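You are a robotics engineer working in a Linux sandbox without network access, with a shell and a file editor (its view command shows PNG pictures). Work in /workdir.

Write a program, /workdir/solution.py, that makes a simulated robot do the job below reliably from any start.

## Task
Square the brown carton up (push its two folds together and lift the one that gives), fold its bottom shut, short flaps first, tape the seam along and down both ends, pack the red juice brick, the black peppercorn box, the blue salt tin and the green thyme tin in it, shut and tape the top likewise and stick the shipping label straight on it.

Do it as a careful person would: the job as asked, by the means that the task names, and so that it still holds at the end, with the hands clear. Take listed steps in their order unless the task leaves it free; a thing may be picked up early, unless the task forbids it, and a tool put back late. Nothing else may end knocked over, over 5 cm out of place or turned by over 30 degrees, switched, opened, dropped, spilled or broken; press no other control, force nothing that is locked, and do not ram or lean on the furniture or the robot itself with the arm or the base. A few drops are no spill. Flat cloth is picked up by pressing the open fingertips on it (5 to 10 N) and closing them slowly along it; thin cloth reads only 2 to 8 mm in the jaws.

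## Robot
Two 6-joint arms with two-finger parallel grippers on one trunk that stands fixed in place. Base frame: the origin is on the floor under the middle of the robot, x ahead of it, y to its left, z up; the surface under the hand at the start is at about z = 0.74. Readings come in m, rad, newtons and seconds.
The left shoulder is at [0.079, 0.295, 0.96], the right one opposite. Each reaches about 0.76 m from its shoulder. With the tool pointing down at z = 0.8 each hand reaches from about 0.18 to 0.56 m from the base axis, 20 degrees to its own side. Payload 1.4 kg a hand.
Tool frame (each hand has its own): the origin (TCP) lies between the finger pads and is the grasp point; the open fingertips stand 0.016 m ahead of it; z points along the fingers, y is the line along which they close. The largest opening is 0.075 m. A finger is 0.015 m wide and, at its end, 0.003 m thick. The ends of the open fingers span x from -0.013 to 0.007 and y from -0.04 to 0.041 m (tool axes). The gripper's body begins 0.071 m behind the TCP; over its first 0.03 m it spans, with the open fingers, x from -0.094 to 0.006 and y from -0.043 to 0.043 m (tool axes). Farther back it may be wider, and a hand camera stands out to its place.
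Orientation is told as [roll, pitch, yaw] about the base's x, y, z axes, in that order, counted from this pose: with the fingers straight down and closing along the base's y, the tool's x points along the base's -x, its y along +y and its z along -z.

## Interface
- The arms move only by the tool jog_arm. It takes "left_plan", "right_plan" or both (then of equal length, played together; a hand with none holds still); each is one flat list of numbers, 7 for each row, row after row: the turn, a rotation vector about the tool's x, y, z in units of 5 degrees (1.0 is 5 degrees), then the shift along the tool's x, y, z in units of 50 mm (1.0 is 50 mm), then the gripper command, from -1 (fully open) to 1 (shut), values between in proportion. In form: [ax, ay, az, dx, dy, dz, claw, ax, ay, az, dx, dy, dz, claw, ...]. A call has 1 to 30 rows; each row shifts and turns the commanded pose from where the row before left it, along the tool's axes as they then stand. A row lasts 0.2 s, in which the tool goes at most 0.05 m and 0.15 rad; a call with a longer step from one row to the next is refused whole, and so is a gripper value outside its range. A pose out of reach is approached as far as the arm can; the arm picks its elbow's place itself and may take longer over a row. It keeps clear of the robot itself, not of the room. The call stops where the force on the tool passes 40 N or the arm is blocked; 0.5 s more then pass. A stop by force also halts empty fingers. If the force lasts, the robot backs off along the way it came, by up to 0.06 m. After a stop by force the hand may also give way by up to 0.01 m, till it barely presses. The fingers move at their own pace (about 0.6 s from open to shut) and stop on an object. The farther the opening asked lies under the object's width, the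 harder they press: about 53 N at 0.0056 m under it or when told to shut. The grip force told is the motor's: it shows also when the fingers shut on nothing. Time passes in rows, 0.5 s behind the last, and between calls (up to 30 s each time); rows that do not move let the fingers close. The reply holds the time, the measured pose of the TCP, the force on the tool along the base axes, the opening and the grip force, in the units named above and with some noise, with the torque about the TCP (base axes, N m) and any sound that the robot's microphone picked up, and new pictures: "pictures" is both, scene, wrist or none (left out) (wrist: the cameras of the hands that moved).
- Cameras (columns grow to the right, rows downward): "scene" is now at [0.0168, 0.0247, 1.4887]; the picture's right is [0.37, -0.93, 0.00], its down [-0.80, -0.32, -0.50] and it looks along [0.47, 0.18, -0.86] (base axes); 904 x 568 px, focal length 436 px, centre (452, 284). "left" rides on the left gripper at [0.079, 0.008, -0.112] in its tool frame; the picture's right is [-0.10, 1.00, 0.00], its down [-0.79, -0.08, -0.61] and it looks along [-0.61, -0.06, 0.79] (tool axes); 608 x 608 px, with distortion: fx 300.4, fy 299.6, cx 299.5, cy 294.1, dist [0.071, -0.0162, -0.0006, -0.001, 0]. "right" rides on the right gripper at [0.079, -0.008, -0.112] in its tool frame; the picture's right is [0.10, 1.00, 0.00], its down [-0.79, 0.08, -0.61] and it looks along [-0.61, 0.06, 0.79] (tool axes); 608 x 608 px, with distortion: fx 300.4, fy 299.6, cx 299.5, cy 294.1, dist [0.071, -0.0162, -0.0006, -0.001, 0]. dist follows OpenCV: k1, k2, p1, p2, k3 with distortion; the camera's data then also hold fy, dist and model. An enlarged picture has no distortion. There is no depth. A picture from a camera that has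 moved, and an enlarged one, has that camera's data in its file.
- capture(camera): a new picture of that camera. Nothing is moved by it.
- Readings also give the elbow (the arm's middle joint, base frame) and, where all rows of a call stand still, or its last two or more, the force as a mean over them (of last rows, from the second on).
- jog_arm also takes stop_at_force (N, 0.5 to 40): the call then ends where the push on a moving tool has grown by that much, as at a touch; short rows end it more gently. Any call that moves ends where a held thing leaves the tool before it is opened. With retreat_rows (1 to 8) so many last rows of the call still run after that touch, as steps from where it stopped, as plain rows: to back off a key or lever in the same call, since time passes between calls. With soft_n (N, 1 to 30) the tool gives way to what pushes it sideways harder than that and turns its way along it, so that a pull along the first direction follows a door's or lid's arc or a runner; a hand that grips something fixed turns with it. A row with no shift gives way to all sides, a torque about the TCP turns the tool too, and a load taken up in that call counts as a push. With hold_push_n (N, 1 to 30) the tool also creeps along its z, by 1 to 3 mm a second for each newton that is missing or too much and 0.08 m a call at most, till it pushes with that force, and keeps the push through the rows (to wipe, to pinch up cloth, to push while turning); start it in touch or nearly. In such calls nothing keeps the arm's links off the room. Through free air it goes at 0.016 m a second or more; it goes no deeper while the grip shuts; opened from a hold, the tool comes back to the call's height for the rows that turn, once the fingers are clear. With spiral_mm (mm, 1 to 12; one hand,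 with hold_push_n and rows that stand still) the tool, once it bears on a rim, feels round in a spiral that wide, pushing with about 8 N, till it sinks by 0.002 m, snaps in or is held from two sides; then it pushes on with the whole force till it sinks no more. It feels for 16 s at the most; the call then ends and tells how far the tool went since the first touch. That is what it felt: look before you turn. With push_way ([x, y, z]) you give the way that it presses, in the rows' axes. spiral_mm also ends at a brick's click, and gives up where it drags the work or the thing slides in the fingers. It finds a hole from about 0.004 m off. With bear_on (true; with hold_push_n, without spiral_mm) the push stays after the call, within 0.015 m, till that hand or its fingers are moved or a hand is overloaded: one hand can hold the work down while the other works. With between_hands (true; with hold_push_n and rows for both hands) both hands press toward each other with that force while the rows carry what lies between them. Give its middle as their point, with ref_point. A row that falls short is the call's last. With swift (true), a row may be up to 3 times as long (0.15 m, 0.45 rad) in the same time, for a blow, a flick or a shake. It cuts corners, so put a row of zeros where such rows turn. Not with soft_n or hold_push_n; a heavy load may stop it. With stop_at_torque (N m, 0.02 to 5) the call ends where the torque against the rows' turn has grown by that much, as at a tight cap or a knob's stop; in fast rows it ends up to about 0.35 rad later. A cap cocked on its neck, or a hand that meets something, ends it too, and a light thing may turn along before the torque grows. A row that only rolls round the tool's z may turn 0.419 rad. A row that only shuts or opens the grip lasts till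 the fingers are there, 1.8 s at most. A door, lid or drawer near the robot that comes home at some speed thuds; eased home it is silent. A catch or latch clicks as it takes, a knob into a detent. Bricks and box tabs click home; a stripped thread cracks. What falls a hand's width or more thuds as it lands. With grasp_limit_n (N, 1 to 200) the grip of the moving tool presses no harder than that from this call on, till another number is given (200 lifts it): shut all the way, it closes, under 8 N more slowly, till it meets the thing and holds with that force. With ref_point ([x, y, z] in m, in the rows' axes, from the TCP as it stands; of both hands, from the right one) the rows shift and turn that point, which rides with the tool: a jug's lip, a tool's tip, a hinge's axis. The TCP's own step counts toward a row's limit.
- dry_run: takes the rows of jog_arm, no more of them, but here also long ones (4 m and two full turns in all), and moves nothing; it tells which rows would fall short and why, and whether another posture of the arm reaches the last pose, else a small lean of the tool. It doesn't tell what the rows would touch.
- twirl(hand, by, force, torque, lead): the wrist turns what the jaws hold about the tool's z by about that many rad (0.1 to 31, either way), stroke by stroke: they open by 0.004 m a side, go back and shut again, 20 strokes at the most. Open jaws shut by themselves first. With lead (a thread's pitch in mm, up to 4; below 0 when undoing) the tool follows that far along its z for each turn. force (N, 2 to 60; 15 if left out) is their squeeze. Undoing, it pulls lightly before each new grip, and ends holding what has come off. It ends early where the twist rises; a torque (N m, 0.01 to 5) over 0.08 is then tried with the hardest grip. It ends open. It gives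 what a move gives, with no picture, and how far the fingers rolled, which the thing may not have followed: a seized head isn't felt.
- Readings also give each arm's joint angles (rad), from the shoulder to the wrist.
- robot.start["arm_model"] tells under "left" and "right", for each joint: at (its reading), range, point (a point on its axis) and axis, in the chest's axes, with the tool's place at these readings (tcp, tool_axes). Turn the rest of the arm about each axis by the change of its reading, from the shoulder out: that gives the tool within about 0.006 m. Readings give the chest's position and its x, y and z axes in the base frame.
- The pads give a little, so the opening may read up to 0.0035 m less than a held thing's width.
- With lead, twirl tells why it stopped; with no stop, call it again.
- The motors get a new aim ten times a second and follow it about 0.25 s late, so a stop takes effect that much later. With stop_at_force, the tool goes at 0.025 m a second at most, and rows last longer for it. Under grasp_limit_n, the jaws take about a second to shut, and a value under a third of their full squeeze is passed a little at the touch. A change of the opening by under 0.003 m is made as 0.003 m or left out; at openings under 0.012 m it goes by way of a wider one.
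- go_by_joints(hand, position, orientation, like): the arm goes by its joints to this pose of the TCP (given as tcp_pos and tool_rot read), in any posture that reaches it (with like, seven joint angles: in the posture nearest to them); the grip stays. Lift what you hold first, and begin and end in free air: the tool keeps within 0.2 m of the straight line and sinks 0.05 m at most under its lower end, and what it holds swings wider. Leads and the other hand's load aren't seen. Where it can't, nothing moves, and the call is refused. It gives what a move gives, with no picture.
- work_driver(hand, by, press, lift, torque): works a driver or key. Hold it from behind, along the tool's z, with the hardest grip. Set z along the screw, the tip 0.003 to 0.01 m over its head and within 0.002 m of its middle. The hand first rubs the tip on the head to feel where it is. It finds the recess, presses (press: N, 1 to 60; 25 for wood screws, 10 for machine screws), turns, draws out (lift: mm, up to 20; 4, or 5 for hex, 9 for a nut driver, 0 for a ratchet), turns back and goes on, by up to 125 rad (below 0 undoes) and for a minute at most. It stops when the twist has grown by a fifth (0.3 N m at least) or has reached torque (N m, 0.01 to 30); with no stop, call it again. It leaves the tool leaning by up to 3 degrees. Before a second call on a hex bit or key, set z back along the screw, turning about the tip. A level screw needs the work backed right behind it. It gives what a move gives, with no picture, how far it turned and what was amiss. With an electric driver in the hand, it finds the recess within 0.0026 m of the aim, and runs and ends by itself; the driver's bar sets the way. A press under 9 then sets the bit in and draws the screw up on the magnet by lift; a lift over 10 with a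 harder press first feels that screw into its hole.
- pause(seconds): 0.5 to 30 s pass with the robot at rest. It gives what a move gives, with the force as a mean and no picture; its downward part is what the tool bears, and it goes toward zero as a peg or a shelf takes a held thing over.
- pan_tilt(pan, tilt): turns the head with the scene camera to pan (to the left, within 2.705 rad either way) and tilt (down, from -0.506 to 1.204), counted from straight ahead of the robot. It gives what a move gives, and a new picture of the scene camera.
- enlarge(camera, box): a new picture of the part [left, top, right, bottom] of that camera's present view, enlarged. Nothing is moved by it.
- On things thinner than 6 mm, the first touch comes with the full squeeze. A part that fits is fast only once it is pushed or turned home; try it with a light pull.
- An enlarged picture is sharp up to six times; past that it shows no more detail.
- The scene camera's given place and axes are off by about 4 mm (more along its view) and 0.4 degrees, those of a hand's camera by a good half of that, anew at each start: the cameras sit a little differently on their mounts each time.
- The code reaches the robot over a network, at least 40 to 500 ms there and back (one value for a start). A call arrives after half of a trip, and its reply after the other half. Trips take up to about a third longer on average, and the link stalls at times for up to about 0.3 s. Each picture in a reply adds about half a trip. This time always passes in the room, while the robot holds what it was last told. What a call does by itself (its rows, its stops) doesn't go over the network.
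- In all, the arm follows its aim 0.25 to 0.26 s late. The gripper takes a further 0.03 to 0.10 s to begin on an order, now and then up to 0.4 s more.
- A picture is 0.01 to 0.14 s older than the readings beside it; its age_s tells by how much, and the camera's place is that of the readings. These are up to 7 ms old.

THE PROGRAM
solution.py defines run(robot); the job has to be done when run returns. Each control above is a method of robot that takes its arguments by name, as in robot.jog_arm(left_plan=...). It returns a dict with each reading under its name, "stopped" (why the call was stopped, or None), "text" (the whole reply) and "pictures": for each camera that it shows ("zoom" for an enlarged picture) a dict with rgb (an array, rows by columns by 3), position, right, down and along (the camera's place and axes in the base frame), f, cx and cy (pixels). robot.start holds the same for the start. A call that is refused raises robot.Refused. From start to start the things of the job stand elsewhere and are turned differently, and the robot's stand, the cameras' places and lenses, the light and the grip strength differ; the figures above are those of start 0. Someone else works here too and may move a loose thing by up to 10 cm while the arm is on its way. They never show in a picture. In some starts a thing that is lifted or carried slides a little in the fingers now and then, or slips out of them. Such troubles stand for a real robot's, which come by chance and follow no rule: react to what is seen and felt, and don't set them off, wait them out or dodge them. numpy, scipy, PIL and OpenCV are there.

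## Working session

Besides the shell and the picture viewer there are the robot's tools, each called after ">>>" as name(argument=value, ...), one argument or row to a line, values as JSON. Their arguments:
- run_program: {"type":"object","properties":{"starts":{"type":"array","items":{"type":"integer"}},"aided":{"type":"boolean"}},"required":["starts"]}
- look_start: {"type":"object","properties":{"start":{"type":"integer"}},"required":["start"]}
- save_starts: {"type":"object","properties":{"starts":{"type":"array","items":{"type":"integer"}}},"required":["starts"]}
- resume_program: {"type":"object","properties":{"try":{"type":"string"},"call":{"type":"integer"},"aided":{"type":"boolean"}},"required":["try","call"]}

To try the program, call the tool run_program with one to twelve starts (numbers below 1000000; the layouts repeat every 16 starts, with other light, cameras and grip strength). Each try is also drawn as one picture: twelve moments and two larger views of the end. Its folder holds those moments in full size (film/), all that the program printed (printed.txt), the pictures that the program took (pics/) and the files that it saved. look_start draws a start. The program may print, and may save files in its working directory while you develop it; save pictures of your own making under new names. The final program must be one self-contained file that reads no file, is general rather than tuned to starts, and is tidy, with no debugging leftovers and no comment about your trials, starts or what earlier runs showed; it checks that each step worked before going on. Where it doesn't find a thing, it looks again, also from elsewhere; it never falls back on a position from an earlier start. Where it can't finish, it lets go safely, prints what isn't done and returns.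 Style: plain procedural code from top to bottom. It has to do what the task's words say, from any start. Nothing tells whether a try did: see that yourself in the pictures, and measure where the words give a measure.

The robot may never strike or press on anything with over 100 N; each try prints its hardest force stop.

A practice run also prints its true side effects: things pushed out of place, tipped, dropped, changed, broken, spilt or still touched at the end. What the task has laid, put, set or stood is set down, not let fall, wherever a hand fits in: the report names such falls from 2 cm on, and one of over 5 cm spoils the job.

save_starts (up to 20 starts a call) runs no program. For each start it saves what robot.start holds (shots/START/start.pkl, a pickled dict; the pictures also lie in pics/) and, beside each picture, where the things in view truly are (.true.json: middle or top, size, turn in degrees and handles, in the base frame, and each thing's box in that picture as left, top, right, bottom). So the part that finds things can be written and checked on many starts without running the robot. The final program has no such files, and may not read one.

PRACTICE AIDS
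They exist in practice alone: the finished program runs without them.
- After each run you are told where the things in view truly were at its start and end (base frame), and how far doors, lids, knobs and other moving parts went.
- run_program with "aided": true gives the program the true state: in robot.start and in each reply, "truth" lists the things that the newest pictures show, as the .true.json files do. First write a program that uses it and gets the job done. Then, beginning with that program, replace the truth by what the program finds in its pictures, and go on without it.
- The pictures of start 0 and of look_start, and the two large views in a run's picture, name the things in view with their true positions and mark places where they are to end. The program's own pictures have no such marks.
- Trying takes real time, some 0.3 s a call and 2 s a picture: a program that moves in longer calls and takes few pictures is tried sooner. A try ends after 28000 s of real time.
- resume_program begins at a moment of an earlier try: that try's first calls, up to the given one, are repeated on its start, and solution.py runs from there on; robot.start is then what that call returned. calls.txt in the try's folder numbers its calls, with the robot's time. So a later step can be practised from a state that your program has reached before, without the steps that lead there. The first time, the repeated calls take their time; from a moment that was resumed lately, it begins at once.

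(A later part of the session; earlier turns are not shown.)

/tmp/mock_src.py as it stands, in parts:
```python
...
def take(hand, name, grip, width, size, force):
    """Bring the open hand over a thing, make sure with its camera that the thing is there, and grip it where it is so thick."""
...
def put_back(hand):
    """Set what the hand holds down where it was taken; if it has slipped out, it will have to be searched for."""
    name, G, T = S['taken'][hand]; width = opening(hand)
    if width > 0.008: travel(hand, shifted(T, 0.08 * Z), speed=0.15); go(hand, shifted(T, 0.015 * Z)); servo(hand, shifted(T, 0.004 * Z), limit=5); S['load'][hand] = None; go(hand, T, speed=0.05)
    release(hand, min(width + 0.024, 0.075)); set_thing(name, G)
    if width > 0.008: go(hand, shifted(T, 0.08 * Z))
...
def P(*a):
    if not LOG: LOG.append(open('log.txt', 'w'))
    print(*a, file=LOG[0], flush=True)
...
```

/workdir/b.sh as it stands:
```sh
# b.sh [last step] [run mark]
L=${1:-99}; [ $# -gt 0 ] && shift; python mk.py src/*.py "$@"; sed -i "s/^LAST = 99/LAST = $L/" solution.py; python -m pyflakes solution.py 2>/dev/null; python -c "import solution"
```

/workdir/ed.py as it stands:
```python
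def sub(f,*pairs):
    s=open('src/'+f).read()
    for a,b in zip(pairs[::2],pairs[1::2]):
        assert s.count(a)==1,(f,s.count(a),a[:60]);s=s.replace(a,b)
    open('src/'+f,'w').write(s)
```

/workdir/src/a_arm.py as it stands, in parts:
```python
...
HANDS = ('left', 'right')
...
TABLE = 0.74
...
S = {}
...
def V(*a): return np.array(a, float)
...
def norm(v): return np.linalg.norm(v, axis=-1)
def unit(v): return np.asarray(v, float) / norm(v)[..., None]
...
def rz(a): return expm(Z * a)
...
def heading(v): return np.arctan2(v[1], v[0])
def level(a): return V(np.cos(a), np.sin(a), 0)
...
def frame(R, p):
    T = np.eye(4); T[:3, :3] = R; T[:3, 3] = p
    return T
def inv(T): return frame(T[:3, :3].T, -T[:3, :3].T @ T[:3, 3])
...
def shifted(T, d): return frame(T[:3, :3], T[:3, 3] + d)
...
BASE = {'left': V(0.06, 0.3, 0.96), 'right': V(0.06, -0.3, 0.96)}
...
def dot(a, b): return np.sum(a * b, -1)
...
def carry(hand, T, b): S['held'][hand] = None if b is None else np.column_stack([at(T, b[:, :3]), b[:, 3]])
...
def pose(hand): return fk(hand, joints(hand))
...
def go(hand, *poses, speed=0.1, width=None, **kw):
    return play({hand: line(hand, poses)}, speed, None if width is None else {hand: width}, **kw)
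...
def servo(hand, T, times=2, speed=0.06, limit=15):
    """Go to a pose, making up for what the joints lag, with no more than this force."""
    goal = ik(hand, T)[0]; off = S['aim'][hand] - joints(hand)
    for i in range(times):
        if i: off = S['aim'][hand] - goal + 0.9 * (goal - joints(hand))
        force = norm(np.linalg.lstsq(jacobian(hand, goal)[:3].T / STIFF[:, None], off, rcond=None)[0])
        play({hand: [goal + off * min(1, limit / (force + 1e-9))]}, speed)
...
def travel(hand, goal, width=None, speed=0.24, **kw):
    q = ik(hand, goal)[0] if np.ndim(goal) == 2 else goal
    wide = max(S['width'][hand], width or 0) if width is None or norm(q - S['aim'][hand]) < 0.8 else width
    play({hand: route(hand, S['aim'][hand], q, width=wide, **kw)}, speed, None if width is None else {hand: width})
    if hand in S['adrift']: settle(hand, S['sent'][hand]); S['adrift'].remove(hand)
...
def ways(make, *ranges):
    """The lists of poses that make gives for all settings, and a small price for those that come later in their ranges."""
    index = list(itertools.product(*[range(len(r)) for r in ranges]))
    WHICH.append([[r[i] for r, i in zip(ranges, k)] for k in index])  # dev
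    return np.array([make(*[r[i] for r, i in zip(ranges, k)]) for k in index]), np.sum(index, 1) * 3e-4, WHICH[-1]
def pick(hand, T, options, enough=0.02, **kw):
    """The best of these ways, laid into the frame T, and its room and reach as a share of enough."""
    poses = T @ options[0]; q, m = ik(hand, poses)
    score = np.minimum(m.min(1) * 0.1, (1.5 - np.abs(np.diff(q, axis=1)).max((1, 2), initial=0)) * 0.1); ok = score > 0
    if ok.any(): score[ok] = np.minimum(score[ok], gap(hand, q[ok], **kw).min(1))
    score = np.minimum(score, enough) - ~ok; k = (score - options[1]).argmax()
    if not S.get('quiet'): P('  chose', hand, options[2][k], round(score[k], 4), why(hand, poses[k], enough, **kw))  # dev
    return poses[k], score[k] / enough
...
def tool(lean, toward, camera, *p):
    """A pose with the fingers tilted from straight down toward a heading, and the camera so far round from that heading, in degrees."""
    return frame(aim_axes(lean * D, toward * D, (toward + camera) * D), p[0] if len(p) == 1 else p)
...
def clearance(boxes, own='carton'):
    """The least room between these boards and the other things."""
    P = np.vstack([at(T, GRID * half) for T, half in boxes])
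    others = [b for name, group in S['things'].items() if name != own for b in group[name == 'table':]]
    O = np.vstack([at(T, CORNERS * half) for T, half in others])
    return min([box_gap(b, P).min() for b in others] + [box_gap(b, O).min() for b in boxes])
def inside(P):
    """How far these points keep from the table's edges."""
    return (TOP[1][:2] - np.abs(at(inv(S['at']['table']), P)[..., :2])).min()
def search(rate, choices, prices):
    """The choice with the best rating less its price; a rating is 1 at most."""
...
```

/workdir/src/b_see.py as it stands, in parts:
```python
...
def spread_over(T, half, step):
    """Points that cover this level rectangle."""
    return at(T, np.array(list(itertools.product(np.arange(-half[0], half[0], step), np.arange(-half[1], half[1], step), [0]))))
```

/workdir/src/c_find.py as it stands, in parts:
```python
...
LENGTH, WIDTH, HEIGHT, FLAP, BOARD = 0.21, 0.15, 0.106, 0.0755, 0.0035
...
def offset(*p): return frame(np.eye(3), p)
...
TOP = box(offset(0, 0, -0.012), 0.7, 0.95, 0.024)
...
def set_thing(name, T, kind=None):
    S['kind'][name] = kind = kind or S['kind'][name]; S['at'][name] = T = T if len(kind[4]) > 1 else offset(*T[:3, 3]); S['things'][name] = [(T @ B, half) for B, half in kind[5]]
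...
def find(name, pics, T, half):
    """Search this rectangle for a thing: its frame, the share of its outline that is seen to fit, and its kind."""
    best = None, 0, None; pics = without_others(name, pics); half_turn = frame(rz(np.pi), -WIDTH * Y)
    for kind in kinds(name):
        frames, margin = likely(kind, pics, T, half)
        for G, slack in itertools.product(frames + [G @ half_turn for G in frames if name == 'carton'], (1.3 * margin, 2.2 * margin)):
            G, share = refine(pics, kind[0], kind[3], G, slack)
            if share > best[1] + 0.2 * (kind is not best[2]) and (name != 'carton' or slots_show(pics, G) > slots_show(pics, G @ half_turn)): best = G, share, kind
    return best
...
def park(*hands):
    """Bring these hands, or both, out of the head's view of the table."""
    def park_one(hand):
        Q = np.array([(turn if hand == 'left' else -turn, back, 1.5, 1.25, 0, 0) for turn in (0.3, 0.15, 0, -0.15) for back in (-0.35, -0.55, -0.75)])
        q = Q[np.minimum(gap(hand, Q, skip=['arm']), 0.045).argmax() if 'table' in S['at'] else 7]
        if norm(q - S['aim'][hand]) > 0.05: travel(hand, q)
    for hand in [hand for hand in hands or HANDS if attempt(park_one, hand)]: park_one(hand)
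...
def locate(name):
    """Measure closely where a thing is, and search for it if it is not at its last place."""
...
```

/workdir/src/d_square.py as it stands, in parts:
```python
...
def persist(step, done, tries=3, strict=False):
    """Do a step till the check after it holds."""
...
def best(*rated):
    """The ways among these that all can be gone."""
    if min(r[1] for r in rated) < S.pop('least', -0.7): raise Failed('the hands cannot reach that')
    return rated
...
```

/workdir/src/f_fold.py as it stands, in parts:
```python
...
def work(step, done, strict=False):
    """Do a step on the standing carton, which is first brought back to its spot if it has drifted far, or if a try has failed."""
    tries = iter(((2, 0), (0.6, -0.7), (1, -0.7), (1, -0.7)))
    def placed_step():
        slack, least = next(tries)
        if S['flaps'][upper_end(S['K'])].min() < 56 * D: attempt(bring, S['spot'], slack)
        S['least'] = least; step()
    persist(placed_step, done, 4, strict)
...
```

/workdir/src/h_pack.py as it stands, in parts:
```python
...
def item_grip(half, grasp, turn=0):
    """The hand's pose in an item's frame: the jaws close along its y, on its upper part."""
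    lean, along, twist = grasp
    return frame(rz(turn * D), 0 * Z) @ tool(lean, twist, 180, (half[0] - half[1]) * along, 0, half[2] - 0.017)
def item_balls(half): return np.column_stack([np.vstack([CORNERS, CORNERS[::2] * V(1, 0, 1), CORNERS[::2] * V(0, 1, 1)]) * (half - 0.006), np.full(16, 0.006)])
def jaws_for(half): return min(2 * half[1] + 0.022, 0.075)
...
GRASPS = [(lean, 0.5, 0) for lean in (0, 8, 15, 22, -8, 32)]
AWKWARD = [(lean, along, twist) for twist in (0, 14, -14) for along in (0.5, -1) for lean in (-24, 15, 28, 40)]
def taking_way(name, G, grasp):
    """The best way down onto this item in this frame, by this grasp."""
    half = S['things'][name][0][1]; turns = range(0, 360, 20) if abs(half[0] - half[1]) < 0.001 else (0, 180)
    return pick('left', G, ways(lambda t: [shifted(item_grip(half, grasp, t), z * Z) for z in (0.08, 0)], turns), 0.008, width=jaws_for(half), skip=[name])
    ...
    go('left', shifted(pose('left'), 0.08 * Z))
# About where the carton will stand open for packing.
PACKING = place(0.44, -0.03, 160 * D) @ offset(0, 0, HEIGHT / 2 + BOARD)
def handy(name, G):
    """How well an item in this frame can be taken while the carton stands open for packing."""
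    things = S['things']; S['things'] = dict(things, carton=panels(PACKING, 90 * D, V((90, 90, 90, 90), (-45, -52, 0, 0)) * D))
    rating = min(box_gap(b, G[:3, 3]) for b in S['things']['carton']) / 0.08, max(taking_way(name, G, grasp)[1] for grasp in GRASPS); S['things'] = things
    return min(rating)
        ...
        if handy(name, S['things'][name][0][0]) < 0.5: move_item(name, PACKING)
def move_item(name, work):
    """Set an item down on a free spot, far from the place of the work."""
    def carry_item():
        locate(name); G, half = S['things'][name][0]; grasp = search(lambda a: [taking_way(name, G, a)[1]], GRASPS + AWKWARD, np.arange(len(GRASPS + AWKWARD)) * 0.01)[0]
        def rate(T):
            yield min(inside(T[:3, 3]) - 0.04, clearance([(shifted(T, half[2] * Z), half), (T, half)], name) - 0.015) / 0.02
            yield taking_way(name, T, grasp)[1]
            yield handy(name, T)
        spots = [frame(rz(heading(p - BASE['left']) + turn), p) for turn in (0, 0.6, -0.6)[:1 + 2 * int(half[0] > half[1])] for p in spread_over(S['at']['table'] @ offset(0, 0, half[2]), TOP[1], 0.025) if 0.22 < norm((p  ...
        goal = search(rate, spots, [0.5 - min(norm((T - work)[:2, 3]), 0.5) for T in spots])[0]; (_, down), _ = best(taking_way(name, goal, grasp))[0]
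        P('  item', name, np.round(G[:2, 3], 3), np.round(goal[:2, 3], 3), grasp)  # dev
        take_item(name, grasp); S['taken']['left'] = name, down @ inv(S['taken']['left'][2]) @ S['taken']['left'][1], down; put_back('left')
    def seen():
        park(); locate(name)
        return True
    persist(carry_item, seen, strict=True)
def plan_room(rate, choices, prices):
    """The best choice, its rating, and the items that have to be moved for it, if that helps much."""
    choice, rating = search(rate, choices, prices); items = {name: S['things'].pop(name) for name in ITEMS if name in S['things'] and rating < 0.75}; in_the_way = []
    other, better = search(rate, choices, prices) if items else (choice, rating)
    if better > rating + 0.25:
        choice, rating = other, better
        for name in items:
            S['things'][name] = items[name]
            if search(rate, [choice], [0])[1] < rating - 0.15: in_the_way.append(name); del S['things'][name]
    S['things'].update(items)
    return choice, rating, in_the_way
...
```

```bash
cd /workdir && cat > e_.py <<'E'
from ed import sub
sub('c_find.py', "itertools.product(frames + [G @ half_turn for G in frames if name == 'carton'], (1.3 * margin, 2.2 * margin))", "itertools.product(frames + [G @ T for G in frames for T in doubts], (1.3 * margin, 2.2 * margin))",
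 "half_turn = frame(rz(np.pi), -WIDTH * Y)\n", "half_turn = frame(rz(np.pi), -WIDTH * Y)\n    doubts = {'carton': [half_turn], 'table': [offset(-0.05, 0, 0), offset(0.05, 0, 0)]}.get(name, [])\n")
s=open('src/h_pack.py').read()
a=s.index('def taking_way'); b=s.index('# About where the carton')
s=s[:a]+'''def taking_way(name, G, grasp, hand='left'):
    """The best way down onto this item in this frame, by this grasp."""
    half = S['things'][name][0][1]; turns = range(0, 360, 20) if abs(half[0] - half[1]) < 0.001 else (0, 180)
    return pick(hand, G, ways(lambda t: [shifted(item_grip(half, grasp, t), z * Z) for z in (0.08, 0)], turns), 0.008, width=jaws_for(half), skip=[name])
def take_item(name, grasp, hand='left'):
    G, half = S['things'][name][0]; (_, grip), _ = best(taking_way(name, G, grasp, hand))[0]
    take(hand, name, inv(G) @ grip, jaws_for(half), 2 * half[1], 10); carry(hand, inv(item_grip(half, grasp)), item_balls(half)); S['load'][hand] = Z, 0 * Z
    go(hand, shifted(pose(hand), 0.08 * Z))
def any_grasp(name, G):
    """The best grasp and hand for this item in this frame, and their rating."""
    choices = [(grasp, hand) for hand in HANDS for grasp in GRASPS + AWKWARD]
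    return search(lambda how: [taking_way(name, G, *how)[1]], choices, np.arange(len(choices)) * 0.005)
def shoving_way(name, step, hand):
    """The best way for the shut fingers to push an item by this step."""
    G, half = S['things'][name][0]; u = unit(step); behind = V(*G[:2, 3], TABLE + 0.014) - u * dot(np.abs(u @ G[:3, :3]), half); out = heading(behind - BASE[hand]) / D
    points = behind - 0.014 * u + 0.07 * Z, behind - 0.014 * u, behind + step, behind + step - 0.01 * u + 0.07 * Z
    options = ways(lambda lean, turn, camera: [tool(lean, out + turn, camera, p) for p in points], (10, 25, 40, 52), (0, 35, -35), (180, 135, -135, 90, -90))
    return pick(hand, np.eye(4), options, 0.006, width=0, skip=[name])
def shove(name):
    """Push an item that cannot be gripped where it lies along the table, to where it can."""
    G, half = S['things'][name][0]; choices = [(far * level(a * D), hand) for far in (0.04, 0.08, 0.12) for a in range(0, 360, 15) for hand in HANDS]
    def rate(how):
        T = shifted(G, how[0]); yield min(inside(T[:3, 3]) - 0.04, clearance([(shifted(G, t * how[0]), half) for t in (0.33, 0.67, 1)], name) + 0.004) / 0.008
        yield shoving_way(name, *how)[1]
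        yield any_grasp(name, T)[1]
    step, hand = search(rate, choices, [3 * norm(step) for step, _ in choices])[0]; (above, behind, *on), _ = best(shoving_way(name, step, hand))[0]
    P('  shove', name, hand, np.round(step, 3))  # dev
    travel(hand, above, 0); go(hand, shifted(behind, 0.015 * Z)); servo(hand, behind, limit=5); go(hand, *on, speed=0.04); set_thing(name, shifted(G, step)); park(); locate(name)
'''+s[b:]
a=s.index('def move_item'); b=s.index('def plan_room')
s=s[:a]+'''def move_item(name, work):
    """Set an item down on a free spot, far from the place of the work."""
    def carry_item():
        locate(name)
        if any_grasp(name, S['things'][name][0][0])[1] < 0: shove(name)
        G, half = S['things'][name][0]; grasp, hand = any_grasp(name, G)[0]
        def rate(T):
            yield min(inside(T[:3, 3]) - 0.04, clearance([(shifted(T, half[2] * Z), half), (T, half)], name) - 0.015) / 0.02
            yield taking_way(name, T, grasp, hand)[1]
            yield handy(name, T)
        points = [p for p in spread_over(S['at']['table'] @ offset(0, 0, half[2]), TOP[1], 0.025) if 0.22 < norm((p - BASE['left'])[:2]) < 0.56 and p[0] > 0.2]
        spots = [frame(rz(heading(p - BASE['left']) + turn), p) for turn in (0, 0.6, -0.6)[:1 + 2 * int(half[0] > half[1])] for p in points]
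        goal = search(rate, spots, [0.5 - min(norm((T - work)[:2, 3]), 0.5) for T in spots])[0]; (_, down), _ = best(taking_way(name, goal, grasp, hand))[0]
        P('  item', name, hand, np.round(G[:2, 3], 3), np.round(goal[:2, 3], 3), grasp)  # dev
        take_item(name, grasp, hand); _, G, T = S['taken'][hand]; S['taken'][hand] = name, down @ inv(T) @ G, down; put_back(hand)
    def seen():
        park(); locate(name)
        return True
    persist(carry_item, seen, 4, strict=True)
'''+s[b:]
open('src/h_pack.py','w').write(s)
E
python e_.py; sh b.sh; sed -n '900,935p' runs/103_start78/log.txt | grep -v "^   T" | sed 's/  */ /g' | cut -c1-230; grep -n "out of reach" runs/103_start78/log.txt | cut -c1-330
```

```text
#496 t=1012.0 l p=[0.4769 0.0981 0.8656] F=[ 1.1 3.3 -6.9] o=0.0191 | r p=[ 0.4123 -0.0888 0.8897] F=[-0.7 -2.1 -5.4] o=0.0027
 l [ 0.001 -0.13 0.071] [ 0.1 -3.5 -6.9] r [-0. 0.068 0.095] [-0.1 2.2 -5.4]
#497 t=1013.2 l p=[0.477 0.0989 0.8555] F=[ 0.7 2.7 -7.3] o=0.0192 | r p=[ 0.4135 -0.0874 0.8899] F=[-0.4 -1.1 -5.3] o=0.0027
 l [ 0.001 -0.131 0.061] [ 0.3 -2.8 -7.3] r [-0.001 0.066 0.095] [ 0.1 1.1 -5.3]
#498 t=1015.6 l p=[0.4774 0.1081 0.9361] F=[0.1 1.3 1.6] o=0.0196
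#499 t=1017.2 r p=[ 0.4149 -0.0881 0.8914] F=[-0.2 -0.4 1.2] o=0.0027
#500 t=1018.5 r p=[ 0.4127 -0.0902 0.891 ] F=[ 0.1 -0.1 1.1] o=0.0297
#501 t=1020.1 r p=[ 0.3938 -0.0769 0.9294] F=[-0.2 0.5 3. ] o=0.0297
#502 t=1023.3 l p=[0.224 0.3533 1.2383] F=[ 0.9 0.4 -1.1] o=0.0196
#503 t=1026.1 r p=[ 0.3172 -0.3757 1.1442] F=[ 2. -0.4 -2.7] o=0.0297
 shares [0.86 0.65]
 == measured 0.86 front wall err [-1. -0. -0.] K [ 0.438 -0.012 0.795] long axis 161.1 skew 88.3 [[90, 90, 90, 90], [-44, 0, 11, 1]]
STEP placed_step 505 1026
 chose right [1, 120, np.float64(0.06), 1] 0.012 {}
 chose left [(0, -20), 0, 0, -90] 0.008 {}
#506 t=1032.2 r p=[ 0.5258 -0.0788 0.9342] F=[ 0.2 0.6 -0.8] o=0.0398
#507 t=1034.2 r p=[ 0.5378 -0.0526 0.8971] F=[ 1. 0.8 -2.2] o=0.0398
#508 t=1035.3 r p=[ 0.5376 -0.0438 0.8941] F=[ 1.3 0.7 -2.9] o=0.0398
#509 t=1036.5 r p=[ 0.5391 -0.0449 0.8922] F=[ 1. 0.5 -2.9] o=0.0398
#510 t=1037.9 r p=[ 0.5391 -0.0457 0.8905] F=[ 0.8 0.6 -2.5] o=0.0027
#511 t=1042.7 l p=[0.3711 0.0283 0.928 ] F=[ 0.4 1.1 -2.9] o=0.0196 left hand out of reach, approached as far as the arm can: row 18 (row 18: the arm would meet the other arm; short by 0.017 m and 0.07 rad)
!! None
 ft [-3.6, 5.9, -1.6] [1.4, -0.6, 3.2]
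TROUBLE out of reach
sync left [0. 0.1 0. ] 1043.8 t: 1043.8
left_tcp_pos: [0.3779, 0.0279, 0.9453]
left_tool_rot: [0.006, -0.009, -1.88]
left_ft_force: [0.2, 0.6, 0.8]
left_moment: [-0.04, -0.01, 0.01
#513 t=1045.0 l p=[0.3713 0.0287 0.928 ] F=[-0. -0. 0.] o=0.0316
#514 t=1046.7 r p=[ 0.5378 -0.0479 0.8929] F=[ 0.8 0.7 -1.1] o=0.0145
 chose left [1, 0] -1.0152 {'reach': ((-0.15), 1, [-0.8, 0.7, 0.7, 1.7, -0.0, 1.1]), 'arm': ((0.004), 0)}
 chose right [0.3, 0.5] 0.0045 {'carton': ((0.004), 0)}
923:#511 t=1042.7 l p=[0.3711 0.0283 0.928 ] F=[ 0.4  1.1 -2.9] o=0.0196 left hand out of reach, approached as far as the arm can: row 18 (row 18: the arm would meet the other arm; short by 0.017 m and 0.07 rad)
926:TROUBLE out of reach
982:#540 t=1097.2 l p=[0.3735 0.0204 0.932 ] F=[ 0.5  0.5 -4.3] o=0.0196 left hand out of reach, approached as far as the arm can: row 18 (row 18: the arm would meet the other arm; short by 0.024 m and 0.087 rad)
985:TROUBLE out of reach
1015:#555 t=1130.0 l p=[0.3749 0.023  0.9304] F=[ 0.7  0.3 -3.9] o=0.0196 left hand out of reach, approached as far as the arm can: row 19 (row 19: the arm would meet the other arm; short by 0.021 m and 0.087 rad)
1018:TROUBLE out of reach
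```

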